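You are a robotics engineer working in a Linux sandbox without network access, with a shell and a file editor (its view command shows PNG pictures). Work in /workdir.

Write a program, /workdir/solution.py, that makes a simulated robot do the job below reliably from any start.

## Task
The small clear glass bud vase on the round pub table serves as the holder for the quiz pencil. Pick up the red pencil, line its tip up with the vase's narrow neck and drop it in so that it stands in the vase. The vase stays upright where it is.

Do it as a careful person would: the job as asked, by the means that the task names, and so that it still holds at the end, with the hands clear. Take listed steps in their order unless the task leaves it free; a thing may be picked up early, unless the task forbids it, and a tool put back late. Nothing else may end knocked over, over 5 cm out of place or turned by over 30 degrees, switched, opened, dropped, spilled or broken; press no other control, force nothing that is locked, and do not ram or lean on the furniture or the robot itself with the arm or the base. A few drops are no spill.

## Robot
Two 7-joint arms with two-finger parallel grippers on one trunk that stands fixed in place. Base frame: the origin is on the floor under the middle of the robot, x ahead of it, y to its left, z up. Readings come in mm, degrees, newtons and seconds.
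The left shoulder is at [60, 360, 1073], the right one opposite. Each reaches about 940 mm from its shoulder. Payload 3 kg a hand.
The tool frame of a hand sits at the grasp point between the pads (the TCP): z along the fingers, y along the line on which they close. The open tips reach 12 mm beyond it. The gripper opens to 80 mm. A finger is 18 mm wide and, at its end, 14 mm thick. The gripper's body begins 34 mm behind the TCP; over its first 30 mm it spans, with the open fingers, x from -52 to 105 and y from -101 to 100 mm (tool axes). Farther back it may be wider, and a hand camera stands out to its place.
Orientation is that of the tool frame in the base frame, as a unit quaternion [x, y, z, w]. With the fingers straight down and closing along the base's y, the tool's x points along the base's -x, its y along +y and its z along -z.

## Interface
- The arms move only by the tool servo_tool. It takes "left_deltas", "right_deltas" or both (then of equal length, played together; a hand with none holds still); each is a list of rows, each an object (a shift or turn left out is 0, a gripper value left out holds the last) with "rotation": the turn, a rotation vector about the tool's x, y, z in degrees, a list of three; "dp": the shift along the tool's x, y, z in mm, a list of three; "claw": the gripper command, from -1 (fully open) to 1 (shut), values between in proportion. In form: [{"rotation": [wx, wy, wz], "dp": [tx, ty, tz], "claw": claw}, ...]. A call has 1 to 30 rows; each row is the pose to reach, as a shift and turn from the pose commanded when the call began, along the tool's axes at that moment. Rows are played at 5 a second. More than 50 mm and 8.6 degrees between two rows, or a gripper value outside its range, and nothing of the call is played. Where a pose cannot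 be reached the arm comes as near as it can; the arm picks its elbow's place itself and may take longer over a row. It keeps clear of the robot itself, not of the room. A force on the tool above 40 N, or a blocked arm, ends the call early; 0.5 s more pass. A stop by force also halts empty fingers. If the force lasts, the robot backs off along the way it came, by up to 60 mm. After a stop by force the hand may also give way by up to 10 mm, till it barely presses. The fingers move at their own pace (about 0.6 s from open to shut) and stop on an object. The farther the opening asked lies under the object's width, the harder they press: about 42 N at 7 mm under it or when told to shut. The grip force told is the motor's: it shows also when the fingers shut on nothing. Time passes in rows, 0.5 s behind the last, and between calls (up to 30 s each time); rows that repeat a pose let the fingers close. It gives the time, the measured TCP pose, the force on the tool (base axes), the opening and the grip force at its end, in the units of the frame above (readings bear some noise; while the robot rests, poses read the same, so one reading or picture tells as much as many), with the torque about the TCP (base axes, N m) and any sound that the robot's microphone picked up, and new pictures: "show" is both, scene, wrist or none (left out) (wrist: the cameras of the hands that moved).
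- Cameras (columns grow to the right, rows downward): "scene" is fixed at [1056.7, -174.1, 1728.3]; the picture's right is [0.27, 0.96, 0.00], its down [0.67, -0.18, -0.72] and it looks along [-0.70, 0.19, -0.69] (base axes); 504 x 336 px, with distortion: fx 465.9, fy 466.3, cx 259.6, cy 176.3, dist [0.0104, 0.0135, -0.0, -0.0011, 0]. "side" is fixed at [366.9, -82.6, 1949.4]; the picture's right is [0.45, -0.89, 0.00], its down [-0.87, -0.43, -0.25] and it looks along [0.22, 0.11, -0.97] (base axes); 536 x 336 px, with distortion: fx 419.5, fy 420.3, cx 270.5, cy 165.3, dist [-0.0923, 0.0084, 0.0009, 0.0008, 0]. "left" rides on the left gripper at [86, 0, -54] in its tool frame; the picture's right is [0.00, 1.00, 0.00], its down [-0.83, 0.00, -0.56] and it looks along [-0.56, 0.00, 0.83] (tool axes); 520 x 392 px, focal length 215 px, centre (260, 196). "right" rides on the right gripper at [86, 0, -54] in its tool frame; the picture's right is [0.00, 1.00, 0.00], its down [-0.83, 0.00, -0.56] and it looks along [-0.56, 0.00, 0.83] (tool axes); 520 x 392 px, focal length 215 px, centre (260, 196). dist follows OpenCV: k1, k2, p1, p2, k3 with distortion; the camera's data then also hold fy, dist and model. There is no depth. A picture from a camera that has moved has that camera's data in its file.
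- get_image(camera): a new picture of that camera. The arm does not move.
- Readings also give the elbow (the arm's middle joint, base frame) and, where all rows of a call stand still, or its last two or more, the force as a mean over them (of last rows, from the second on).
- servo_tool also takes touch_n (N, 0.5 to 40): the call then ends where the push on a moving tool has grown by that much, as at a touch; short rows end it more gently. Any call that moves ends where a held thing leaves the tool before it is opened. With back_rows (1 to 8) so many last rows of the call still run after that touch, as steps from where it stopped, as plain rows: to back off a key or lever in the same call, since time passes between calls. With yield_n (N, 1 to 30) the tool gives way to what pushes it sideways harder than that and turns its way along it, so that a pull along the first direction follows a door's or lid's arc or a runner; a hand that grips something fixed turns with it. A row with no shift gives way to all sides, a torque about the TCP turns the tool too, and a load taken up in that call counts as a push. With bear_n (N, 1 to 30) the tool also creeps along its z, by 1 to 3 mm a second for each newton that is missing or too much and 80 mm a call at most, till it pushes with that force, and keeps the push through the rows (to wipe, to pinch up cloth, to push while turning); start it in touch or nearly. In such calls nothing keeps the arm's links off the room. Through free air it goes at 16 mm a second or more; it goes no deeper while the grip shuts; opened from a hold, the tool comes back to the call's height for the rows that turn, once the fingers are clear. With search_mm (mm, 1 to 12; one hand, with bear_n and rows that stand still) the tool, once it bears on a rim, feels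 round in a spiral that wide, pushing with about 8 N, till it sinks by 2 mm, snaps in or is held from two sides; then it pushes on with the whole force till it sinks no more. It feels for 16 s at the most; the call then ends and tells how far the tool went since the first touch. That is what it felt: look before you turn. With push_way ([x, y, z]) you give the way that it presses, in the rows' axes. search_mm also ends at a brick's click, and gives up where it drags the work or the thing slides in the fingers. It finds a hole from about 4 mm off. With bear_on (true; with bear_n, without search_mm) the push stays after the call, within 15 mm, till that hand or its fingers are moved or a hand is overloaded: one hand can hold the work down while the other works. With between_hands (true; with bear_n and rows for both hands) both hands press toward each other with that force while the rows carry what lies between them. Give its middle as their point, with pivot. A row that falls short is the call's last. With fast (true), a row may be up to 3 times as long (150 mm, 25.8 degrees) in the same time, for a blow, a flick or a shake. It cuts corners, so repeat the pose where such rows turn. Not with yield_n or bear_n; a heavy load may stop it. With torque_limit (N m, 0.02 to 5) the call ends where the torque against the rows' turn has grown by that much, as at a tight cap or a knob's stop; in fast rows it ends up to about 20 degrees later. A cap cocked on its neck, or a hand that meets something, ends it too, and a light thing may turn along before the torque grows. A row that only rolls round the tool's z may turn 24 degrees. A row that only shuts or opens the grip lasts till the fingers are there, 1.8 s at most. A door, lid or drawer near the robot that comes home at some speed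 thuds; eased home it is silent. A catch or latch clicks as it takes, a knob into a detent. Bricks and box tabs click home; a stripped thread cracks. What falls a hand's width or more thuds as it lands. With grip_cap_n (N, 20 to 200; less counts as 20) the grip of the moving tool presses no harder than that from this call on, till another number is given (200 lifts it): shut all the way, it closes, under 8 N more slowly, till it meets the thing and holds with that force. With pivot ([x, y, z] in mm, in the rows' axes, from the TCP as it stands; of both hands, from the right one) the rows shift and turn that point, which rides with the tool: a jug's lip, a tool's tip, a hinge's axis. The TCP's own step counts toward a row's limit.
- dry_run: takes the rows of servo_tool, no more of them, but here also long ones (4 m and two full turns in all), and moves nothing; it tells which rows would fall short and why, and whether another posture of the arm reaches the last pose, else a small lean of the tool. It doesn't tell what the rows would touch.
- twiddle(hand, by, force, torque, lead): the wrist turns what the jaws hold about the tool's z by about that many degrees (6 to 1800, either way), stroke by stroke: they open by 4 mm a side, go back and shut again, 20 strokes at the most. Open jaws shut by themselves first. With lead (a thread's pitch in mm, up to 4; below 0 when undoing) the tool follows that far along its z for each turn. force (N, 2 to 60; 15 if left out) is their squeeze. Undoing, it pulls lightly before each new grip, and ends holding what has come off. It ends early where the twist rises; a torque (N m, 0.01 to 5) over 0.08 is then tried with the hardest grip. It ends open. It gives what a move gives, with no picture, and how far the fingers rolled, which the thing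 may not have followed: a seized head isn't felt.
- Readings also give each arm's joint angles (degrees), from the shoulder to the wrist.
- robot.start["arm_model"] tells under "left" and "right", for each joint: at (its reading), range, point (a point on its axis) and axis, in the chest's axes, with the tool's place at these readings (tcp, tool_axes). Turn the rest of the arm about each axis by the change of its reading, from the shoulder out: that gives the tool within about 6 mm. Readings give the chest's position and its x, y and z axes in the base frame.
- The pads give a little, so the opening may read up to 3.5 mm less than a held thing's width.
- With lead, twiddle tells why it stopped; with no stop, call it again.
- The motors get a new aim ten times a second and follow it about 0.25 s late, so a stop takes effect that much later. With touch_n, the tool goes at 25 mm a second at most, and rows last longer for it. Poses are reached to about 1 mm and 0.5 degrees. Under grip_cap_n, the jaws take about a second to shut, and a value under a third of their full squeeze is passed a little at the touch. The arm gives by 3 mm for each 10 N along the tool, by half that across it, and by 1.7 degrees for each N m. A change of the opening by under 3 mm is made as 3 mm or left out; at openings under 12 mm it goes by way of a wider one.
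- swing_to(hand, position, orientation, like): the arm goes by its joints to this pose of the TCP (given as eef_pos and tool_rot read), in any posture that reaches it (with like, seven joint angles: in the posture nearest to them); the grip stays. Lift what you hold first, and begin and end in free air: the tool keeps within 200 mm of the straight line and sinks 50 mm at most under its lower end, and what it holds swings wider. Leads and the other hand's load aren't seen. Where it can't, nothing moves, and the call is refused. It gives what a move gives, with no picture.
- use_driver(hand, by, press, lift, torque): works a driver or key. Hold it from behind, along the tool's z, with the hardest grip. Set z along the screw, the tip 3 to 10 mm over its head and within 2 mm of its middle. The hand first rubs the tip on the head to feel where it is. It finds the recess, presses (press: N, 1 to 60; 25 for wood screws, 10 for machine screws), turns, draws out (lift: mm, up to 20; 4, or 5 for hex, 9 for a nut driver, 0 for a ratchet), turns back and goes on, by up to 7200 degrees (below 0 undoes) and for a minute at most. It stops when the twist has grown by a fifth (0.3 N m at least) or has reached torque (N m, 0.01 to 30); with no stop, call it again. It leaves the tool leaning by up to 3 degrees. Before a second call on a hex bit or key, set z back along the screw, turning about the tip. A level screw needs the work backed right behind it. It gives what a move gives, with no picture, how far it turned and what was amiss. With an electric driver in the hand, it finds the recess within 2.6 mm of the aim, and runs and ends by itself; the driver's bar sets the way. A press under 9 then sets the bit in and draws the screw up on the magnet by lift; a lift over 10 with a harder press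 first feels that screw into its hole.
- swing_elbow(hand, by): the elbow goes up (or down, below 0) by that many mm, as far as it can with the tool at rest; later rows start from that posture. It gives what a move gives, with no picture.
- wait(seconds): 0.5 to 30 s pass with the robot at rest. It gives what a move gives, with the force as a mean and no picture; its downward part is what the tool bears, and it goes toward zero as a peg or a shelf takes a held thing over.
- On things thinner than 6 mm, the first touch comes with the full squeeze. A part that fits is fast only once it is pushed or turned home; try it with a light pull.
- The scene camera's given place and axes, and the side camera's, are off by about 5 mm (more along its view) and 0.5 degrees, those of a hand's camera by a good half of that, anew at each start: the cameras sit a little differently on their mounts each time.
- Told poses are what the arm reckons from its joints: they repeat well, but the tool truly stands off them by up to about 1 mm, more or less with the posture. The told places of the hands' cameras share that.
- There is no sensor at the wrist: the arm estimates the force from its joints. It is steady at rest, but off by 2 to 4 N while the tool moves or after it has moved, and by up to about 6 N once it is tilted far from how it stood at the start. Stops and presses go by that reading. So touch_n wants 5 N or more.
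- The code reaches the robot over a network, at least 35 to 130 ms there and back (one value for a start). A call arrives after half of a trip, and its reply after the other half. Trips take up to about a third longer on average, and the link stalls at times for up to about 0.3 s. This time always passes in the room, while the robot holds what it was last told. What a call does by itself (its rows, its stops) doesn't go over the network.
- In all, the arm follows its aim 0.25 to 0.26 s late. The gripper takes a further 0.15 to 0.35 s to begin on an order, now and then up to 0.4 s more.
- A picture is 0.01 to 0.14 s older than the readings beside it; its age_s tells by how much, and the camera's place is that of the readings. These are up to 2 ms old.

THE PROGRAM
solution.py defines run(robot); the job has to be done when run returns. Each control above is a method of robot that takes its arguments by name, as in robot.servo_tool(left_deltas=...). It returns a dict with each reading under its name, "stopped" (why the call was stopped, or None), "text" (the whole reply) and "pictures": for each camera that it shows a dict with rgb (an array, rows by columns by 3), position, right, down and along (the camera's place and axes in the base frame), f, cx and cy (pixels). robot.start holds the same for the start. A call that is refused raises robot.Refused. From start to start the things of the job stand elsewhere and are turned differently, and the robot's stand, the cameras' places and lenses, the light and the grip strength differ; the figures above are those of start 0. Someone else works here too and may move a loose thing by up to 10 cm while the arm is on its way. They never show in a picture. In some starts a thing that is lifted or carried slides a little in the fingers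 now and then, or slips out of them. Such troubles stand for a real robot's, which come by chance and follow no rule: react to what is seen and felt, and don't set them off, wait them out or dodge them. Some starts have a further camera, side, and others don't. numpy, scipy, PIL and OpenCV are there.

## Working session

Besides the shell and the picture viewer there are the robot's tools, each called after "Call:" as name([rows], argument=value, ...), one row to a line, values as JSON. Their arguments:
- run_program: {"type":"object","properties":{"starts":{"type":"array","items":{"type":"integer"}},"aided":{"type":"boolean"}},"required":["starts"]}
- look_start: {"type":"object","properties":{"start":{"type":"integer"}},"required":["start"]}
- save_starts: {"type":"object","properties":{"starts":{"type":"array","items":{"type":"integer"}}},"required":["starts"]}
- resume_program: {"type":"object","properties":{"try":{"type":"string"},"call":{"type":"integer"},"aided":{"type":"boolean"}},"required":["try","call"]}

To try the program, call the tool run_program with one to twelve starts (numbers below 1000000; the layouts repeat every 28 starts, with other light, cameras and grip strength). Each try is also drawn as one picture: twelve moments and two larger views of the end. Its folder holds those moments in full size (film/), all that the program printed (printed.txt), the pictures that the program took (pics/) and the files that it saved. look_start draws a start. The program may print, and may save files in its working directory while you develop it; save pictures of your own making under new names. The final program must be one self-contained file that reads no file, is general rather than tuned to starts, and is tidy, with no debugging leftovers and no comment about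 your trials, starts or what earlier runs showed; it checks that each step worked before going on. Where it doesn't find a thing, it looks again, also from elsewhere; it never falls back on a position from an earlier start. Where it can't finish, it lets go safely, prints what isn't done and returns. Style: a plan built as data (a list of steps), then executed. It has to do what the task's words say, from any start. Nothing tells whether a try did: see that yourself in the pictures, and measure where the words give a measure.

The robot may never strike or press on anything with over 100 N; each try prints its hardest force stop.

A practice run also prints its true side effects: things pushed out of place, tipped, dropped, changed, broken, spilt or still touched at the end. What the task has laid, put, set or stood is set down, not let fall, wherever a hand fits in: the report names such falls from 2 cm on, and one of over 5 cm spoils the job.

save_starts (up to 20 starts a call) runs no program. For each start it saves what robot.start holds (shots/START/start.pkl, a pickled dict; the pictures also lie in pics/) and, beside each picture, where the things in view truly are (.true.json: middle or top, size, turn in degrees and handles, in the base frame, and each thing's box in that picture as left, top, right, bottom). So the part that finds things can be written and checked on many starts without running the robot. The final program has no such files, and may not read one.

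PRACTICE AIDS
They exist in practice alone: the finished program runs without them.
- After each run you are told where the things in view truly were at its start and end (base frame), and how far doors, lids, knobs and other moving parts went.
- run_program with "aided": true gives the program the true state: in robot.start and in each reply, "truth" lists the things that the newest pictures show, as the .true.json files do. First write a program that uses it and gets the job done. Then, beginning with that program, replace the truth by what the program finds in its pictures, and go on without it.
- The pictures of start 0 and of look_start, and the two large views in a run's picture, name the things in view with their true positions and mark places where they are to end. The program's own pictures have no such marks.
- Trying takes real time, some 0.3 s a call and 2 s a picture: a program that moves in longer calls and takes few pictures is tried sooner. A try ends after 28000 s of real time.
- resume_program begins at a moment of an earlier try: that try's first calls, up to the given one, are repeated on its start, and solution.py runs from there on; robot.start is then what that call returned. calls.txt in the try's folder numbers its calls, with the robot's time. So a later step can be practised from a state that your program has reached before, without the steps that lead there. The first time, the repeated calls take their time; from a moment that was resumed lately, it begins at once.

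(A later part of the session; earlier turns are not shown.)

```bash
cd /workdir && cat dev/p_head.py dev/p_arm.py
```

```text
"""Stand the red pencil, tip down, in the glass bud vase.

One hand takes the pencil by its eraser end, turns it upright and lowers it through
the neck. The other hand's camera watches tip and lip from two sides, so the errors
of the camera's mount cancel out of the offset between them.
Lengths are in mm and angles in degrees, in the robot's base frame.
"""
import itertools
from collections import Counter, namedtuple

import cv2
import numpy as np
from scipy.spatial.transform import Rotation

UP = np.array([0.0, 0.0, 1.0])
HANDS = ("left", "right")
OTHER = {"left": "right", "right": "left"}
SIDE = {"left": 1.0, "right": -1.0}

# The pencil, in mm from its middle toward its tip.
ERASER_END, RED_FROM, RED_TO, TIP_END = -86.0, -64.0, 74.0, 86.0
PENCIL_RADIUS = 3.8

# The vase: (height, outer radius) of its wall, its lip and its inner floor.
VASE_WALL = np.array([(2, 22.5), (10, 27), (20, 30.5), (30, 31.8), (40, 31), (50, 27.5), (60, 21.5),
                      (70, 14), (80, 9.3), (90, 8.3), (120, 8.3), (130, 8.8), (140, 10.3), (150, 12)])
LIP_HEIGHT, LIP_RADIUS, VASE_FLOOR = 149.0, 11.0, 12.0
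STANDING_HEIGHT = VASE_FLOOR + TIP_END - ERASER_END

# The hand, in its tool frame: its camera, and balls (x, y, z, radius) that cover it.
CAMERA_PLACE = np.array([86.0, 0.0, -54.0])
CAMERA_AXES = np.array([[0, 1, 0], [-0.8275, 0, -0.5615], [-0.5615, 0, 0.8275]])
HAND_BALLS = np.array([(0, y, -62, 31) for y in (-76, -38, 0, 38, 76)]
                      + [(-36, 0, -54, 25), (86, 0, -54, 26), (50, 0, -70, 20), (0, -60, -125, 45),
                         (0, 60, -125, 45), (0, 0, -130, 52), (0, 0, -180, 56), (0, 0, -225, 56)], float)
FINGER_REACH, FINGER_HALF_WIDTH = 12.5, 9.0
FULL_OPENING, PICK_OPENING = 80.0, 34.0

APPROACH = 30.0         # height of the look before the fingers go down to the table
HOVER = 26.0            # height of the tip over the lip while it is lined up
LAST_DROP = 6.0         # what is left for the pencil to fall when the fingers open
LIFTS = ((-110, 0), (-55, 0), (0, 0), (60, 0), (110, 0), (160, 0), (110, -40), (110, 40), (60, -80), (60, 80),
         (190, -25), (190, 25))  # ways up from the table: how far toward the shoulder, and by what angle aside
GRID_STEP = 3.0         # spacing of the places on the table that are tried for the vase
LIP_MATCH = 0.085       # how clearly the vase's outline has to show in a close picture
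ATTEMPTS = 14

LOOSE, HELD, RELEASED, STANDING = "loose", "held", "released", "standing"  # what the pencil is

Pencil = namedtuple("Pencil", "middle toward_tip")
Pose = namedtuple("Pose", "position axes")
Grip = namedtuple("Grip", "at camera_side lean skew")
Visit = namedtuple("Visit", "hand grip held poses joints")  # a way between the table and the free air above
Step = namedtuple("Step", "name action stages")

# A grip tells where along the pencil the fingers are, whether the camera is on the tip's side, how far the tool
# leans along the pencil, and how far the jaws turn it on the table as they shut. The first set lets the pencil go
# into the vase; the others only serve to lay it somewhere handier.
VASE_GRIPS, PLAIN_GRIPS, AWKWARD_GRIPS = [[Grip(*grip) for grip in itertools.product(*choices)] for choices in (
    ([-62], (1, -1), (0, 12, -12, 22, -22), [0]),
    ((-62, -30, 0, 30, 60), (1, -1), (0, 12, -12, 22, -22), [0]),
    ((-74, -30, 30, 68), (1, -1), (0, 22, -22, 35, -35), (0, 20, -20, 36, -36)))]


class Setback(Exception):
    """A step did not work out; the job is taken up again from a fresh look."""


# ---------------------------------------------------------------- geometry

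def unit(v):
    v = np.asarray(v, float)
    return v / np.linalg.norm(v, axis=-1, keepdims=True)


def level(azimuth):
    a = np.radians(azimuth)
    return np.stack([np.cos(a), np.sin(a), np.zeros_like(a)], -1)


def turn(axis, degrees):
    return Rotation.from_rotvec(unit(axis) * degrees, degrees=True).as_matrix()


def angle(a, b):
    return np.degrees(np.arccos(np.clip(np.sum(unit(a) * unit(b), -1), -1, 1)))


def point_on(pencil, along):
    return pencil.middle + np.multiply.outer(along, pencil.toward_tip)


def slid(pencil, by):
    return Pencil(point_on(pencil, by), pencil.toward_tip)


def off_axis(point, pencil):
    return np.linalg.norm(np.cross(point - pencil.middle, pencil.toward_tip))


def gripped_at(held):
    """Where along a held pencil the middle of the fingertips is."""
    return (np.array([0, 0, FINGER_REACH - PENCIL_RADIUS]) - held.middle) @ held.toward_tip


def meet(origins, directions, weights=None):
    """The point nearest to all rays, and the widest miss."""
    across = np.array([np.eye(3) - np.outer(d, d) for d in unit(directions)])
    pulls = np.einsum("nij,nj->ni", across, origins)
    point = np.linalg.lstsq(np.average(across, 0, weights), np.average(pulls, 0, weights), rcond=None)[0]
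    return point, np.linalg.norm(across @ point - pulls, axis=1).max()


def blend(start, end, share):
    """The pose that lies this share of the way from one pose to another; also for arrays of poses."""
    twist = Rotation.from_matrix(end.axes @ np.swapaxes(start.axes, -1, -2)).as_rotvec()
    return Pose(start.position + share * (end.position - start.position),
                Rotation.from_rotvec(share * twist).as_matrix() @ start.axes)


def raised(pose, height):
    return Pose(pose.position + UP * height, pose.axes)


def in_hand(pose, pencil):
    return Pencil((pencil.middle - pose.position) @ pose.axes, pencil.toward_tip @ pose.axes)


def in_room(pose, held):
    return Pencil(pose.position + pose.axes @ held.middle, pose.axes @ held.toward_tip)


def held_by(grip):
    """Where a pencil lies in the hand when the fingertips take it off the table with this grip."""
    sine, cosine = np.sin(np.radians(grip.lean)), np.cos(np.radians(grip.lean))
    toward_tip = np.array([grip.camera_side * cosine, 0, sine])
    down = np.array([-grip.camera_side * sine, 0, cosine])
    depth = FINGER_REACH * cosine + FINGER_HALF_WIDTH * abs(sine) - PENCIL_RADIUS
    return Pencil(down * depth + toward_tip * (FINGER_REACH * sine - grip.at), toward_tip)


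def skewed(pencil, grip, share=1.0):
    """Where a lying pencil is when this grip has shut on it, or has done this share of its turn."""
    toward_tip = turn(UP, share * grip.skew) @ pencil.toward_tip
    return Pencil(point_on(pencil, grip.at) - grip.at * toward_tip, toward_tip)


def awkwardness(grip):
    return abs(grip.at) / 100 + abs(grip.lean) / 30 + (grip.skew / 20) ** 2


def holding(held, pencil, jaws):
    """The tool's poses that put a held pencil at a place, with the jaws closing along these directions."""
    def triad(toward_tip, jaws):
        normal = unit(np.cross(toward_tip, jaws))
        return np.stack(np.broadcast_arrays(toward_tip, np.cross(normal, toward_tip), normal), -1)

    axes = triad(pencil.toward_tip, jaws) @ triad(held.toward_tip, np.array([0.0, 1.0, 0.0])).T
    return Pose(pencil.middle - axes @ held.middle, axes)


def from_above(held, pencil):
    """The tool's pose that has a held pencil lying level at a place."""
    return holding(held, pencil, np.cross(pencil.toward_tip, UP) * np.sign(held.toward_tip[0]))


def deepest_tip(held):
    """How far below the lip the tip can go before it nears the vase's floor, or the fingers the lip."""
    corners = np.array(list(itertools.product((-FINGER_HALF_WIDTH, FINGER_HALF_WIDTH), [0], (-10, FINGER_REACH))))
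    free_length = ((point_on(held, TIP_END) - corners) @ held.toward_tip).min()
    return min(LIP_HEIGHT - VASE_FLOOR - LAST_DROP, free_length - 8)


# ---------------------------------------------------------------- pictures

class View:
    """A picture, its camera, and the maps that the finders read from it."""

    def __init__(self, picture, on_hand):
        self.rgb = picture["rgb"].astype(np.float32)
        self.eye = np.array(picture["position"], float)
        self.axes = np.array([picture["right"], picture["down"], picture["along"]], float)
        self.focal = np.array([picture["f"], picture.get("fy", picture["f"])])
        self.centre = np.array([picture["cx"], picture["cy"]])
        self.dist = np.array(picture.get("dist", np.zeros(5)), float)
        self.on_hand = on_hand
        self.slack = 5.0 if on_hand else 10.0
        r, g, b = cv2.GaussianBlur(self.rgb, (0, 0), 0.7).transpose(2, 0, 1)
        self.red = (r - g - 0.7 * np.maximum(g - b, 0)) / (r + 15)
        self.yellow = (g - b) / (g + 15)

    def project(self, points):
        local = (points - self.eye) @ self.axes.T
        depth = np.maximum(local[..., 2], 1e-3)
        x, y = np.clip(local[..., 0] / depth, -1.5, 1.5), np.clip(local[..., 1] / depth, -1.5, 1.5)
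        k1, k2, p1, p2, k3 = self.dist
        r2 = x * x + y * y
        gain = 1 + r2 * (k1 + r2 * (k2 + r2 * k3))
        bent = np.stack([x * gain + 2 * p1 * x * y + p2 * (r2 + 2 * x * x),
                         y * gain + 2 * p2 * x * y + p1 * (r2 + 2 * y * y)], -1)
        return self.centre + self.focal * bent

    def ray(self, pixel):
        flat = ((pixel - self.centre) / self.focal).reshape(1, 1, 2)
        return unit(np.append(cv2.undistortPoints(flat, np.eye(3), self.dist), 1) @ self.axes)

    def shows(self, points):
        """Whether the points lie in the picture, clear of the gripper's body."""
        size = np.array(self.rgb.shape[1::-1]) * (1, 0.85 if self.on_hand else 1)
        at = self.project(points)
        return np.all((at > 4) & (at < size - 4), -1)

    def sample(self, image, points):
        """The image's values at points of the room; 0 outside the picture."""
        at = self.project(points).astype(np.float32)
        values = cv2.remap(image, at.reshape(-1, at.shape[-2], 2), None, cv2.INTER_LINEAR)
        return values.reshape(at.shape[:-1] + image.shape[2:])


# ---------------------------------------------------------------- the arms

class Arm:
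    """Kinematics of one arm, for arrays of postures."""

    def __init__(self, model, chest, chest_axes):
        self.start = np.array(model["at"], float)
        self.low, self.high = np.array(model["range"], float).T + ((7,), (-7,))
        self.low[3] = 34  # short of the stretched elbow
        self.points = chest + np.array(model["point"]) @ chest_axes
        self.axes = unit(np.array(model["axis"]) @ chest_axes)
        self.tool = Pose(chest + np.array(model["tcp"]) @ chest_axes,
                         Rotation.from_matrix((np.array(model["tool_axes"]) @ chest_axes).T).as_matrix())

    def chain(self, joints):
        """The joints' places and axes, and the tool's pose."""
        turned, shift = np.tile(np.eye(3), (len(joints), 1, 1)), np.zeros((len(joints), 3))
        points, axes = [], []
        for point, axis, by in zip(self.points, self.axes, np.radians(joints - self.start).T):
            points.append(turned @ point + shift)
            axes.append(turned @ axis)
            turned = turned @ Rotation.from_rotvec(by[:, None] * axis).as_matrix()
            shift = points[-1] - turned @ point
        tool = Pose(turned @ self.tool.position + shift, turned @ self.tool.axes)
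        return np.stack(points, 1), np.stack(axes, 1), tool

    def solve(self, goal, seeds, rounds=50):
        """Postures near the seeds that reach the goals, and which of them do."""
        joints = np.array(np.broadcast_to(seeds, (len(goal.position), 7)), float)
        for left in range(rounds, 0, -1):
            points, axes, tool = self.chain(joints)
            error = np.hstack([(goal.position - tool.position) / 300,
                               Rotation.from_matrix(goal.axes @ tool.axes.transpose(0, 2, 1)).as_rotvec()])
            motion = np.concatenate([np.cross(axes, tool.position[:, None] - points) / 300, axes], 2)
            inverse = motion @ np.linalg.inv(motion.transpose(0, 2, 1) @ motion + 2e-3 * np.eye(6))
            ease = np.radians(self.start - joints) * (0.1, 0, 0.1, 0, 0, 0, 0) * (left > 15)
            step = ease + np.einsum("nij,nj->ni", inverse, error - np.einsum("nji,nj->ni", motion, ease))
            step *= np.minimum(1, 0.4 / (np.abs(step).max(1, keepdims=True) + 1e-9))
            joints = np.clip(joints + np.degrees(step), self.low, self.high)
        return joints, np.linalg.norm(error, axis=1) < 0.003

    def follow(self, poses, rolls=(-110, 0, 110)):
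        """Postures along ways of poses, tried from several rolls of the wrist.

        Gives which way each result belongs to, and its postures (way, pose, joint).
        """
        count = len(poses[0].position)
        ways = np.tile(np.arange(count), len(rolls))
        joints = np.repeat([[*self.start[:6], roll - 20] for roll in rolls], count, 0)
        trail = np.zeros((len(ways), 0, 7))
        for k, pose in enumerate(poses):
            solved, good = self.solve(Pose(pose.position[ways], pose.axes[ways]), joints, 14 if k else 50)
            if k:
                good &= np.abs(solved - joints).max(1) < 35
            ways, joints = ways[good], solved[good]
            trail = np.concatenate([trail[good], joints[:, None]], 1)
            if not len(ways):
                return ways, np.zeros((0, len(poses), 7))
        return ways, trail

    def strain(self, joints):
        """Grows as postures near the joints' limits."""
        return np.sum((2 * (joints - self.low) / (self.high - self.low) - 1) ** 6, -1)

    def balls(self, joints, opening, held=None):
        """Balls (x, y, z, radius) that cover the arm: its links, then the hand."""
        points, axes, tool = self.chain(joints)
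        shoulder, elbow, wrist = points[:, 1], points[:, 3], points[:, 5]
        links = ([(shoulder + share * (elbow - shoulder), 75) for share in (0.3, 0.65, 1)]
                 + [(elbow + share * (wrist - elbow), 70) for share in (0.2, 0.4, 0.6, 0.8, 1)]
                 + [(wrist + axes[:, 5] * aside, 58) for aside in (-65, 65)])
        links = np.stack([np.insert(centres, 3, radius, 1) for centres, radius in links], 1)
        return np.concatenate([links, hand_balls(tool, opening, held)], 1)


PENCIL_BALLS = 10
FOREARM_ON, BODY = slice(4, None), slice(4, 10 + len(HAND_BALLS))  # BODY leaves out fingers and pencil


def hand_balls(pose, opening, held=None):
    """Balls that cover the gripper's body, its fingers and what they hold; also for arrays of poses."""
    local = [*HAND_BALLS] + [(0, side * (opening / 2 + out), z, radius)
                             for side in (-1, 1) for out, z, radius in ((7, 2, 12), (14, -20, 16))]
    if held is not None:
        local += [(*point, 8) for point in point_on(held, np.linspace(ERASER_END, TIP_END, PENCIL_BALLS))]
    local = np.array(local)
    centres = pose.position[..., None, :] + local[:, :3] @ np.swapaxes(pose.axes, -1, -2)
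    return np.concatenate([centres, np.broadcast_to(local[:, 3:], centres.shape[:-1] + (1,))], -1)


def gap(balls, others):
    """For each posture's balls, the least distance to a set of other balls."""
    return np.min([(np.linalg.norm(balls[..., :3] - other[:3], axis=-1) - balls[..., 3]).min(-1) - other[3]
                   for other in others.reshape(-1, 4)], 0)


def lowest(balls):
    return (balls[..., 2] - balls[..., 3]).min(1)


class Rig:
    """The robot: its readings, its pictures and its moves."""

    def __init__(self, robot):
        self.robot, self.now = robot, robot.start
        chest, chest_axes = np.array(self.now["chest position"]), np.array(self.now["chest axes"])
        self.arms = {hand: Arm(self.now["arm_model"][hand], chest, chest_axes) for hand in HANDS}
        self.fixed_cameras = [name for name in self.now["pictures"] if name not in HANDS]
        self.held = dict.fromkeys(HANDS)
        self.free_height = min(self.pose(hand).position[2] for hand in HANDS) - 40
        self.rest = {hand: self.rest_posture(hand) for hand in HANDS}
        self.last_eyes, self.shunned_eyes = [], []
        self.random = np.random.default_rng(0)

    def rest_posture(self, hand):
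        arm = self.arms[hand]
        place = arm.points[0] + (350, 0, 310)
        return arm.solve(Pose(place[None], np.diag([-1.0, 1.0, -1.0])[None]), arm.start)[0][0]

    def pose(self, hand):
        return Pose(np.array(self.now[hand + "_eef_pos"], float),
                    Rotation.from_quat(self.now[hand + "_tool_rot"]).as_matrix())

    def joints(self, hand):
        return np.array(self.now[hand + "_joint angles"], float)

    def opening(self, hand):
        return self.now[hand + "_width"]

    def balls(self, hand, joints=None):
        joints = self.joints(hand) if joints is None else joints
        return self.arms[hand].balls(joints.reshape(-1, 7), self.opening(hand), self.held[hand])

    def look(self, camera):
        return View(self.robot.get_image(camera=camera)["pictures"][camera], camera in HANDS)

    def servo(self, hand, rows, **options):
        self.now = self.robot.servo_tool(**{hand + "_deltas": rows}, **options)

    def grip(self, hand, opening):
        self.servo(hand, [{"claw": 1 - 2 * opening / FULL_OPENING}] * 3)

    def play(self, hand, poses, **options):
        """Lead the tool through these poses, one a row."""
        here = self.pose(hand)
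        self.servo(hand, [{"dp": ((pose.position - here.position) @ here.axes).tolist(),
                           "rotation": Rotation.from_matrix(here.axes.T @ pose.axes).as_rotvec(degrees=True).tolist()}
                          for pose in poses], **options)

    def distance(self, hand, goal):
        return np.linalg.norm(self.pose(hand).position - goal.position)

    def fell_short(self, hand):
        return Setback(f"the {hand} hand did not reach its goal ({self.now['stopped'] or 'out of reach'})")

    def glide(self, hand, goal, step=25.0, touch=None):
        """Go straight to a pose, in rows of this length. Tells whether a touch ended the move."""
        for _ in range(2):
            here = self.pose(hand)
            twist = Rotation.from_matrix(here.axes.T @ goal.axes).magnitude()
            count = max(np.linalg.norm(goal.position - here.position) / step, np.degrees(twist) / 4)
            shares = np.linspace(0, 1, int(np.clip(np.ceil(count), 2, 30)) + 1)[1:]
            self.play(hand, [blend(here, goal, share) for share in shares], **({"touch_n": touch} if touch else {}))
            if touch and self.now["stopped"]:
                return True
            if self.distance(hand, goal) < 6:
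                return False
            if self.now["stopped"]:
                break
        raise self.fell_short(hand)

    def swing_room(self, hand, joints):
        """The room to spare in these postures: above all that stands on the table, and off the other arm."""
        balls = self.balls(hand, joints)
        return np.stack([lowest(balls[:, FOREARM_ON]) - self.free_height, gap(balls, self.balls(OTHER[hand])) - 35], 1)

    def stray(self, hand, ways):
        """How far a held pencil leaves the track between the ends of each way, which is known to be over the table."""
        if self.held[hand] is None:
            return np.zeros(len(ways))
        places = in_room(self.arms[hand].chain(ways.reshape(-1, 7))[2], self.held[hand]).middle
        places = places[:, :2].reshape(len(ways), -1, 1, 2)
        track = np.linspace(places[0, 0, 0], places[0, -1, 0], 12)
        return np.maximum(np.linalg.norm(places - track, axis=3).min(2).max(1) - 40, 0)

    def route(self, hand, goal):
        """Postures to pass on a clear way to a goal, or None."""
        arm, start = self.arms[hand], self.joints(hand)
        room = self.swing_room(hand, np.array([start, goal]))
        if room[1].min() < -20:
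            return None
        needed = np.minimum(room.min(0), 0) - 3
        spread = self.random.uniform(3, 45, (2000, 1))
        vias = start + self.random.uniform(0, 1, spread.shape) * (goal - start)
        vias += self.random.uniform(0, np.minimum(spread / 30, 1)) * (self.rest[hand] - vias)
        vias = np.clip(vias + self.random.normal(0, spread, vias.shape), arm.low, arm.high)
        vias[0] = (start + goal) / 2
        ways = np.concatenate([np.linspace(start, vias, 12, axis=1), np.linspace(vias, goal, 12, axis=1)], 1)
        cost = np.linalg.norm(np.diff(ways, axis=1), axis=2).sum(1) + 2 * self.stray(hand, ways)
        for batch in np.split(np.argsort(cost), [1, *range(50, len(ways), 150)]):
            clear = (self.swing_room(hand, ways[batch]) > needed).reshape(len(batch), -1).all(1)
            if clear.any():
                best = batch[np.argmax(clear)]
                return [vias[best], goal] if best else [goal]
        return None

    def swing(self, hand, goal):
        """Go to a posture by the joints, in short legs that keep to the planned way."""
        route = self.route(hand, goal) if np.abs(goal - self.joints(hand)).max() > 1 else []
        if route is None:
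            raise Setback(f"there is no clear way for the {hand} arm")
        for target in route:
            start = self.joints(hand)
            legs = int(np.ceil((np.abs(target - start).max() - 1) / 60))
            for k in range(1, legs + 1):
                self.swing_leg(hand, start + (target - start) * k / legs)

    def swing_leg(self, hand, joints):
        """One leg of a swing; where the robot declines to swing, the tool is led along the same way."""
        tools = self.arms[hand].chain(np.linspace(self.joints(hand), joints, 21)[1:])[2]
        way = [Pose(*pose) for pose in zip(*tools)]
        try:
            self.now = self.robot.swing_to(hand=hand, position=way[-1].position.tolist(), like=joints.tolist(),
                                           orientation=Rotation.from_matrix(way[-1].axes).as_quat().tolist())
        except self.robot.Refused:
            self.play(hand, way)
        if self.distance(hand, way[-1]) > 12:
            raise self.fell_short(hand)

    def park(self, hand):
        self.swing(hand, self.rest[hand])

    def viewpoints(self, hand, target, others, distances=(190, 230, 280, 340)):
        """Postures from which the hand's camera sees a point, clear of these balls: azimuths, joints, costs."""
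        azimuth, pitch, distance, roll = np.array(list(itertools.product(
            np.arange(-120, 121, 10.0), (38, 50), distances, (0, 90, 180, 270)))).T
        sight = level(azimuth) * np.cos(np.radians(pitch))[:, None] - UP * np.sin(np.radians(pitch))[:, None]
        right = Rotation.from_rotvec(sight * roll[:, None], degrees=True).apply(level(azimuth + 90))
        axes = np.stack([right, np.cross(sight, right), sight], 2) @ CAMERA_AXES
        eyes = target - sight * distance[:, None]
        arm = self.arms[hand]
        ways, trail = arm.follow([Pose(eyes - axes @ CAMERA_PLACE, axes)], rolls=(-60, 60))
        joints = trail[:, 0]
        balls = arm.balls(joints, FULL_OPENING)
        good = (gap(balls, others) > 45) & (lowest(balls[:, FOREARM_ON]) > self.free_height + 5)
        shares = np.linspace(0, 0.8, 9)[:, None]
        sight_lines = eyes[ways, None] + shares * (target - eyes[ways])[:, None]
        good &= gap(np.dstack([sight_lines, np.zeros(sight_lines.shape[:2])]), others) > 12
        cost = (arm.strain(joints) + distance[ways] / 60 + np.abs(joints - self.rest[hand]).max(1) / 100
                - np.minimum(gap(balls, others), 90) / 50
                + 4 * sum(angle(sight[ways], target - eye) < 14 for eye in self.shunned_eyes))
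        return azimuth[ways][good], joints[good], cost[good]

    def stereo_postures(self, hand, target, others):
        """Two postures that show a point from well different sides, or None."""
        azimuth, joints, cost = self.viewpoints(hand, target, others)
        sine = np.abs(np.sin(np.radians(azimuth[:, None] - azimuth)))
        travel = np.abs(joints[:, None] - joints).max(2)
        total = np.where(sine > 0.55, cost[:, None] + cost + 6 / np.maximum(sine, 0.1) + travel / 60, np.inf)
        if not np.isfinite(total).any():
            return None
        return joints[list(np.unravel_index(np.argmin(total), total.shape))]

    def look_from(self, hand, postures):
        """The hand's pictures from these postures, the nearest first."""
        views = []
        for joints in sorted(postures, key=lambda joints: np.abs(joints - self.joints(hand)).max()):
            self.swing(hand, joints)
            self.now = self.robot.wait(seconds=0.6)  # a picture is older than its pose, so the arm has to be still
            views.append(self.look(hand))
        self.last_eyes = [view.eye for view in views]
        return views

    def shun_last_look(self):
        """Look from other sides from now on: glare or a thing behind the glass may have spoilt the last pictures."""
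        self.shunned_eyes += self.last_eyes
        self.last_eyes = []
```

```bash
cd /workdir && cat dev/p_job.py
```

```text
# ---------------------------------------------------------------- the job

def cheapest_first(options):
    return [option for _, option in sorted(options, key=lambda pair: pair[0])]


class Job:
    """What is known of the table, and the steps that do the job."""

    def __init__(self, robot):
        self.rig = Rig(robot)
        self.views = [View(picture, name in HANDS) for name, picture in robot.start["pictures"].items()]
        self.stage = LOOSE
        self.table = self.lip = self.pencil = None
        self.table_touched = False
        self.hand = None            # the hand that last went for the pencil
        self.pick = None            # the visit by which the pencil is to be taken for the vase
        self.watch = None           # the other hand's two postures for lining up
        self.way_up = []            # the poses that lead the hand back into free air, while it is down
        self.misses = Counter()     # how often each hand's grip has failed to get the pencil
        self.setbacks_in_grip = 0

    # ------------------------------------------------------------ looking

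    def free_hands(self):
        return [OTHER[self.hand]] if self.stage == HELD else list(HANDS)

    def look_afresh(self):
        """Forget the old pictures, and take wide ones with the free hands out of the way."""
        self.rig.shun_last_look()
        self.park(self.free_hands())
        self.views = [self.rig.look(camera) for camera in self.rig.fixed_cameras + self.free_hands()]

    def look_around(self, round_):
        """Add wide pictures of another part of the table."""
        rig = self.rig
        ahead, aside = ((720, 60), (520, 120), (850, 0), (680, 280))[round_ % 4]
        self.park(self.free_hands())
        for hand in self.free_hands():
            target = np.array([ahead, SIDE[hand] * aside, rig.free_height - 170])
            _, joints, cost = rig.viewpoints(hand, target, rig.balls(OTHER[hand]), distances=(420, 500))
            if len(joints):
                self.views += rig.look_from(hand, [joints[np.argmin(cost)]])
                rig.park(hand)

    def look_closely(self, point):
        """Two close pictures of a point from different sides, or None."""
        for hand in sorted(self.free_hands(), key=lambda hand: -SIDE[hand] * point[1]):
            if OTHER[hand] in self.free_hands():
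                self.rig.park(OTHER[hand])
            postures = self.rig.stereo_postures(hand, point, self.rig.balls(OTHER[hand]))
            if postures is not None:
                self.views += self.rig.look_from(hand, postures)
                return self.views[-2:]
        return None

    def lip_guesses(self):
        """Where the vase's lip may be: where it last was, then the places that the outline in all pictures favours."""
        if self.lip is not None:
            yield self.lip
        x, y = np.meshgrid(np.arange(340, 1050, GRID_STEP), np.arange(-450, 450, GRID_STEP))
        grid = np.dstack([x, y, np.full_like(x, self.table)])
        evidence, counted = np.zeros(x.shape), 0
        for round_ in range(8):
            evidence += sum(vase_evidence(view, grid) for view in self.views[counted:])
            counted = len(self.views)
            guess = grid.reshape(-1, 3)[np.argmax(evidence)] + UP * LIP_HEIGHT
            yield guess
            evidence[np.hypot(x - guess[0], y - guess[1]) < 9] = -np.inf
            if round_ % 2:
                self.look_around(round_ // 2)

    def search_pencil(self):
        for round_ in range(5):
            if round_:
                self.look_around(round_ - 1)
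            pencil = find_pencil(self.views, self.table)
            if pencil is not None:
                return pencil
        raise Setback("no pencil was seen on the table")

    def keep_above(self, height):
        """Have the arms swing clear of what stands this high on the table."""
        self.rig.free_height = self.table + height + 12

    def vase_balls(self):
        heights = np.arange(15, 150, 15.0)
        return np.array([(*self.lip[:2], self.table + z, np.interp(z, *VASE_WALL.T) + 3) for z in heights])

    # ------------------------------------------------------------ planning

    def from_vase(self, pencil):
        """The shortest level way from the vase's axis to a lying pencil."""
        along = np.clip((self.lip - pencil.middle) @ pencil.toward_tip, ERASER_END, TIP_END)
        return (point_on(pencil, along) - self.lip) * (1, 1, 0)

    def visits(self, hand, options):
        """For each (cost, grip, pencil in the hand, pencil on the table), the best way down to it, with its cost."""
        rig, arm = self.rig, self.rig.arms[hand]
        ends = []
        for _, _, held, pencil in options:
            bottom, away = from_above(held, pencil), self.from_vase(pencil)
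            near = bottom.position + UP * APPROACH + unit(away) * max(58 - np.linalg.norm(away), 0)
            inward = unit((arm.points[0] - near) * (1, 1, 0))
            for back, aside in LIFTS:
                top = near + back * turn(UP, aside) @ inward
                ends.append((bottom.position, near, (*top[:2], self.table + LIP_HEIGHT + 42), *bottom.axes))
        if not ends:
            return []
        ends = np.array(ends)
        bottom, near, top = [Pose(ends[:, k], ends[:, 3:]) for k in range(3)]
        poses = [bottom] + [blend(near, top, share) for share in np.linspace(0, 1, 6)]
        parked, vase = rig.balls(OTHER[hand], rig.rest[OTHER[hand]]), self.vase_balls()
        best = {}
        for way, trail in zip(*arm.follow(poses)):
            option, lift = divmod(way, len(LIFTS))
            cost, grip, held, _ = options[option]
            balls = arm.balls(trail, PICK_OPENING, held)
            room = min(gap(balls[1:], vase).min(), gap(balls[0, :-PENCIL_BALLS], vase))
            if (room > 10 and gap(balls[-3:], parked).min() > 25 and lowest(balls[:, BODY]).min() > self.table + 12
                    and lowest(balls[-1:, FOREARM_ON])[0] > rig.free_height):
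                near_edge = max(560 - top.position[way, 0], 0)
                cost += arm.strain(trail).max() + abs(LIFTS[lift][0]) / 200 + near_edge / 100 + 40 / min(room, 80)
                if option not in best or cost < best[option][0]:
                    route = [Pose(pose.position[way], pose.axes[way]) for pose in poses]
                    best[option] = cost, Visit(hand, grip, held, route, trail)
        return list(best.values())

    def picks(self, pencil, grips):
        """Ways to take a lying pencil with these grips, the easiest first."""
        room = min(np.linalg.norm(self.from_vase(pencil)), 40) - 1
        grips = [grip for grip in grips
                 if all(np.linalg.norm(self.from_vase(skewed(pencil, grip, share))) > room for share in (0.5, 1))]
        found = []
        for hand in HANDS:
            found += self.visits(hand, [(awkwardness(grip) + 2 * max(self.misses[hand, grip] - 1, 0),
                                         grip, held_by(grip), skewed(pencil, grip)) for grip in grips])
        return cheapest_first(found)

    def put_downs(self, hand, held):
        """Ways to lay a held pencil on a bare spot before the robot, well clear of the vase; the best first."""
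        options = []
        for x, y, heading in itertools.product((620, 680), range(-200, 201, 80), (0, 50, -50, 130, -130, 180)):
            spot = Pencil(np.array([x, y, self.table + PENCIL_RADIUS]), level(heading))
            if np.linalg.norm(self.from_vase(spot)) > 140:
                cost = np.linalg.norm(spot.middle - self.pencil.middle) / 200 + 10 * clutter(self.views, spot)
                options.append((cost + (abs(heading) > 90), None, held, spot))
        return cheapest_first(self.visits(hand, options))

    def insertion(self, hand, held):
        """The posture over the vase for a pencil held so, and the other hand's two lookouts; or None."""
        rig, arm = self.rig, self.rig.arms[hand]
        jaws = level(np.arange(0, 360, 10.0))
        heights = [HOVER + 30, *np.linspace(HOVER, -deepest_tip(held), 5)]
        poses = [holding(held, Pencil(self.lip + UP * (TIP_END + height), -UP), jaws) for height in heights]
        ways, trails = arm.follow(poses)
        if not len(ways) or deepest_tip(held) < LIP_HEIGHT - VASE_FLOOR - 30:
            return None
        cost = (arm.strain(trails).max(1) + SIDE[hand] * poses[0].axes[ways, 1, 2]
                + np.abs(trails[:, 0] - rig.rest[hand]).max(1) / 150)
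        parked = rig.balls(OTHER[hand], rig.rest[OTHER[hand]])
        clear = []
        for trail in trails[np.argsort(cost)]:
            balls = arm.balls(trail, FULL_OPENING)
            if (gap(balls[:, BODY], self.vase_balls()).min() > 10 and lowest(balls[:, BODY]).min() > self.table + 25
                    and gap(balls[0], parked) > 25):
                clear.append((trail[0], balls[:4]))
        for posture, balls in clear[:12:2]:
            watch = rig.stereo_postures(OTHER[hand], self.lip + UP * 20, balls)
            if watch is not None:
                return posture, watch
        return None

    def pick_for_vase(self, pencil):
        """The easiest way to take the pencil so that it can go into the vase, or None."""
        return next((visit for visit in self.picks(pencil, VASE_GRIPS) if self.insertion(visit.hand, visit.held)), None)

    def shifts(self):
        """Ways to take the pencil and lay it elsewhere."""
        for grips in (PLAIN_GRIPS, AWKWARD_GRIPS):
            for pick in self.picks(self.pencil, grips)[:10]:
                yield from ((pick, place) for place in self.put_downs(pick.hand, pick.held)[:5])

    # ------------------------------------------------------------ handling

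    def park(self, hands):
        """Put these hands to rest; one whose way is blocked goes last."""
        rig = self.rig
        for hand in sorted(hands, key=lambda hand: rig.route(hand, rig.rest[hand]) is None):
            rig.park(hand)

    def holds_pencil(self):
        return 3 < self.rig.opening(self.hand) < 11

    def check_grip(self):
        if not self.holds_pencil():
            raise Setback("the pencil is not in the fingers")

    def release(self, opening):
        self.rig.grip(self.hand, opening)
        self.rig.held[self.hand] = None

    def check_vase(self, visit):
        """Have the other hand make sure that the vase has not been moved."""
        rig, other = self.rig, OTHER[visit.hand]
        for _ in range(3):
            _, joints, cost = rig.viewpoints(other, self.lip, rig.balls(visit.hand, visit.joints[::2]))
            if not len(joints) or shows_vase(*rig.look_from(other, [joints[np.argmin(cost)]]), self.lip):
                return
            rig.shun_last_look()
        raise Setback("the vase is not seen where it stood")

    def go_over(self, visit):
        self.rig.park(OTHER[visit.hand])
        self.rig.swing(visit.hand, visit.joints[-1])

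    def go_down(self, visit):
        self.way_up = [raised(visit.poses[0], 10), visit.poses[1], visit.poses[-1]]
        self.rig.glide(self.hand, visit.poses[1])

    def go_up(self):
        """Straight up to the first pose's height, then on into free air."""
        rig = self.rig
        if self.way_up:
            here = rig.pose(self.hand)
            below = self.way_up[0].position[2] - here.position[2]
            if below > 3:
                rig.glide(self.hand, raised(here, below), step=8)
        for pose in self.way_up[1:]:
            rig.glide(self.hand, pose, step=16)
        self.way_up = []

    def touch_table(self, pose):
        """Lower the fingers to the table; gives how far above the pose they met it, or None if they did not."""
        rig = self.rig
        for _ in range(4):
            before = rig.pose(self.hand).position[2]
            if not rig.glide(self.hand, raised(pose, -8), step=3, touch=6):
                return None
            height = rig.pose(self.hand).position[2]
            if height - pose.position[2] < 1.5 or before - height < 0.8:
                break
        return height - pose.position[2]

    def aim_at_pencil(self, visit):
        """The tool's pose round the pencil, by a new picture from just above it."""
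        expected = Pencil(np.append(self.pencil.middle[:2], self.table + PENCIL_RADIUS), self.pencil.toward_tip)
        pencil = recheck_pencil(self.rig.look(self.hand), expected)
        if pencil is None:
            raise Setback("the pencil is not seen where it lay")
        self.pencil = pencil
        pose = from_above(visit.held, skewed(pencil, visit.grip))
        if gap(hand_balls(pose, PICK_OPENING), self.vase_balls()) < 4:
            raise Setback("the pencil lies too near the vase for this grip")
        return pose

    def straddle(self, visit):
        """Set the open fingers down on both sides of the pencil; gives its place in the hand."""
        rig = self.rig
        goal = self.aim_at_pencil(visit)
        for _ in range(3):
            rig.glide(self.hand, raised(goal, 12), step=5, touch=12)
            above = self.touch_table(goal)  # None where the pencil's end juts over the table's edge
            if above is not None and above > (4 if self.table_touched else 9):
                raise Setback("the fingers were stopped above the table")
            if above is not None and not self.table_touched:
                self.table += above
                self.keep_above(LIP_HEIGHT)
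            goal, pose = self.aim_at_pencil(visit), rig.pose(self.hand)
            offset = goal.position - pose.position
            if np.linalg.norm(offset[:2]) < 5:
                return Pencil(visit.held.middle + offset @ pose.axes * (1, 0, 1), visit.held.toward_tip)
        raise Setback("the fingers could not be set round the pencil")

    def take(self, visit):
        rig, self.hand = self.rig, visit.hand
        rig.grip(self.hand, PICK_OPENING)
        self.go_over(visit)
        self.check_vase(visit)
        self.misses[visit.hand, visit.grip] += 1
        self.go_down(visit)
        held = self.straddle(visit)
        rig.grip(self.hand, 0)
        self.check_grip()
        self.misses.clear()
        self.stage, self.table_touched, self.setbacks_in_grip = HELD, True, 0
        rig.held[self.hand] = held
        self.go_up()
        self.check_grip()

    def lay(self, visit):
        """From the top of a visit, lay the held pencil on the table."""
        self.go_down(visit)
        self.check_grip()
        if self.touch_table(visit.poses[0]) is None:
            raise Setback("there is no table under the pencil")
        self.pencil = in_room(visit.poses[0], visit.held)
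        self.release(PICK_OPENING)
        self.stage = LOOSE
        self.go_up()

    def upright_at(self, height):
        """The tool's pose that has the held pencil on the vase's axis, its tip this far over the lip."""
        held = self.rig.held[self.hand]
        upright = Pencil(self.lip + UP * (TIP_END + max(height, -deepest_tip(held))), -UP)
        return holding(held, upright, self.rig.pose(self.hand).axes[:, 1])

    def feel_down(self, height):
        """Lower the tip inside the neck; where it catches, lift it a little and try beside that place."""
        rig, middle = self.rig, self.lip
        for nudge in (np.zeros(3), *1.6 * level(np.array([0, 180, 60, 240, 120, 300]))):
            self.lip = middle + nudge
            tip = point_on(in_room(rig.pose(self.hand), rig.held[self.hand]), TIP_END)
            rig.glide(self.hand, self.upright_at(tip[2] - middle[2]))
            caught = rig.glide(self.hand, self.upright_at(height), step=1.5, touch=8)
            self.check_grip()
            if not caught:
                return
            rig.glide(self.hand, raised(rig.pose(self.hand), 5))
        raise Setback("the tip keeps catching in the neck")

    def sight_pencil(self, views):
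        """Bring the held pencil's place up to date; gives how far its axis misses the lip's middle, and its tilt."""
        self.check_grip()
        pose = self.rig.pose(self.hand)
        pencil = find_held(views, pose, self.rig.held[self.hand], self.lip)
        if pencil is None:
            raise Setback("the pencil is not seen in the fingers")
        self.rig.held[self.hand] = in_hand(pose, pencil)
        return off_axis(self.lip, pencil), angle(pencil.toward_tip, -UP)

    # ------------------------------------------------------------ the steps

    def gauge_table(self):
        if self.table is None:
            self.table = self.search_pencil().middle[2] - PENCIL_RADIUS
            self.keep_above(LIP_HEIGHT)

    def find_vase(self):
        for guess in self.lip_guesses():
            views = self.look_closely(guess)
            if views is None:
                continue
            lip = find_lip(views, guess, 14)
            if self.stage == LOOSE and find_standing(views, guess if lip is None else lip):
                self.stage = STANDING
                return
            if lip is not None:
                self.lip = lip
                if not self.table_touched:
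                    self.table = lip[2] - LIP_HEIGHT
                return
            self.rig.shun_last_look()
        raise Setback("no vase was seen on the table")

    def find_lying_pencil(self):
        self.pencil = self.search_pencil()
        self.keep_above(LIP_HEIGHT)

    def bring_into_reach(self):
        self.pick = self.pick_for_vase(self.pencil)
        if self.pick is not None:
            return
        for pick, place in self.shifts():
            self.pick = self.pick_for_vase(in_room(place.poses[0], pick.held))
            if self.pick is not None:
                self.take(pick)
                self.go_over(place)
                self.check_vase(place)
                self.lay(place)
                return
        raise Setback("no hand can take the pencil where it lies")

    def pick_up(self):
        self.take(self.pick)

    def carry(self):
        rig = self.rig
        plan = self.insertion(self.hand, rig.held[self.hand])
        if plan is None:
            raise Setback("it cannot go into the vase as it is held")
        posture, self.watch = plan
        rig.park(OTHER[self.hand])
        rig.swing(self.hand, posture)
        self.check_grip()
        rig.grip(OTHER[self.hand], FULL_OPENING)

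    def line_up(self):
        corrected = False
        for _ in range(8):
            views = self.rig.look_from(OTHER[self.hand], self.watch)
            lip = find_lip(views, self.lip, 14)
            if lip is None:
                raise Setback("the vase is not seen where it stood")
            self.lip = lip
            miss, tilt = self.sight_pencil(views)
            if corrected and miss < 1.5 and tilt < 1.2:
                return
            corrected = tilt < 5
            if corrected:
                self.rig.glide(self.hand, self.upright_at(HOVER), step=4)
            else:
                self.carry()
        raise Setback("the tip does not stay over the neck")

    def enter_neck(self):
        rig = self.rig
        self.way_up = [raised(rig.pose(self.hand), 20)]
        if any(rig.glide(self.hand, self.upright_at(height), step=3, touch=9) for height in (8, -12)):
            raise Setback("a force stopped the tip at the lip")
        miss, tilt = self.sight_pencil(rig.look_from(OTHER[self.hand], self.watch))
        if miss > 4 or tilt > 4:
            raise Setback("the tip is not seen inside the lip")

    def lower(self):
        for height in (-55, -100):
            self.feel_down(height)
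        self.rig.glide(self.hand, self.upright_at(-LIP_HEIGHT), step=2, touch=8)  # a touch now is the vase's floor
        self.check_grip()

    def let_go(self):
        self.release(50)
        self.stage = RELEASED
        self.keep_above(STANDING_HEIGHT)
        self.go_up()

    def check_result(self):
        views = self.look_closely(self.lip)
        if views is None or not find_standing(views, self.lip):
            raise Setback("the pencil is not seen standing in the vase")
        self.stage = STANDING

    def clear_hands(self):
        self.park(HANDS)

    def get_clear(self):
        if self.stage == RELEASED or self.stage == HELD and not self.holds_pencil():
            self.stage = LOOSE
            self.keep_above(STANDING_HEIGHT)
        if self.stage != HELD and self.hand is not None and self.rig.opening(self.hand) < PICK_OPENING - 5:
            self.release(PICK_OPENING)
        self.go_up()

    def drop_bad_grip(self):
        self.setbacks_in_grip += 1
        if self.setbacks_in_grip >= 3:
            self.lay_back()

    def lay_back(self):
        places = self.put_downs(self.hand, self.rig.held[self.hand])
        if not places:
            raise Setback("there is no place to lay it")
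        self.go_over(places[0])
        self.lay(places[0])


ANY = (LOOSE, HELD, RELEASED, STANDING)
PLAN = [
    Step("gauge the table's height", Job.gauge_table, (LOOSE,)),
    Step("find the vase", Job.find_vase, (LOOSE, HELD)),
    Step("find the pencil", Job.find_lying_pencil, (LOOSE,)),
    Step("lay the pencil where its eraser end can be taken", Job.bring_into_reach, (LOOSE,)),
    Step("pick up the pencil", Job.pick_up, (LOOSE,)),
    Step("carry the pencil upright over the vase", Job.carry, (HELD,)),
    Step("line the tip up with the neck", Job.line_up, (HELD,)),
    Step("put the tip inside the lip", Job.enter_neck, (HELD,)),
    Step("lower the pencil into the vase", Job.lower, (HELD,)),
    Step("drop the pencil in", Job.let_go, (HELD,)),
    Step("check the result", Job.check_result, (RELEASED,)),
    Step("take the hands away", Job.clear_hands, (STANDING,)),
]
RECOVER = [
    Step("get clear of table and vase", Job.get_clear, ANY),
    Step("lay the pencil down for a new grip", Job.drop_bad_grip, (HELD,)),
    Step("look at the table anew", Job.look_afresh, (LOOSE, HELD)),
]
GIVE_UP = [
    Step("get clear of table and vase", Job.get_clear, ANY),
    Step("lay the pencil back on the table", Job.lay_back, (HELD,)),
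    Step("take the hands away", Job.clear_hands, ANY),
]


def execute(job, steps):
    """Do the steps that apply to the pencil's stage; gives what could not be done, or None."""
    for step in steps:
        if job.stage in step.stages:
            try:
                step.action(job)
            except (Setback, job.rig.robot.Refused) as trouble:
                print(f"Could not {step.name}: {trouble}")
                return step.name
    return None


def run(robot):
    job = Job(robot)
    for attempt in range(ATTEMPTS):
        undone = execute(job, RECOVER + PLAN if attempt else PLAN)
        if undone is None:
            print("Done: the pencil stands in the vase.")
            return
    for _ in range(3):
        if execute(job, GIVE_UP) is None:
            break
    print(f"Not done: could not {undone}.")
```

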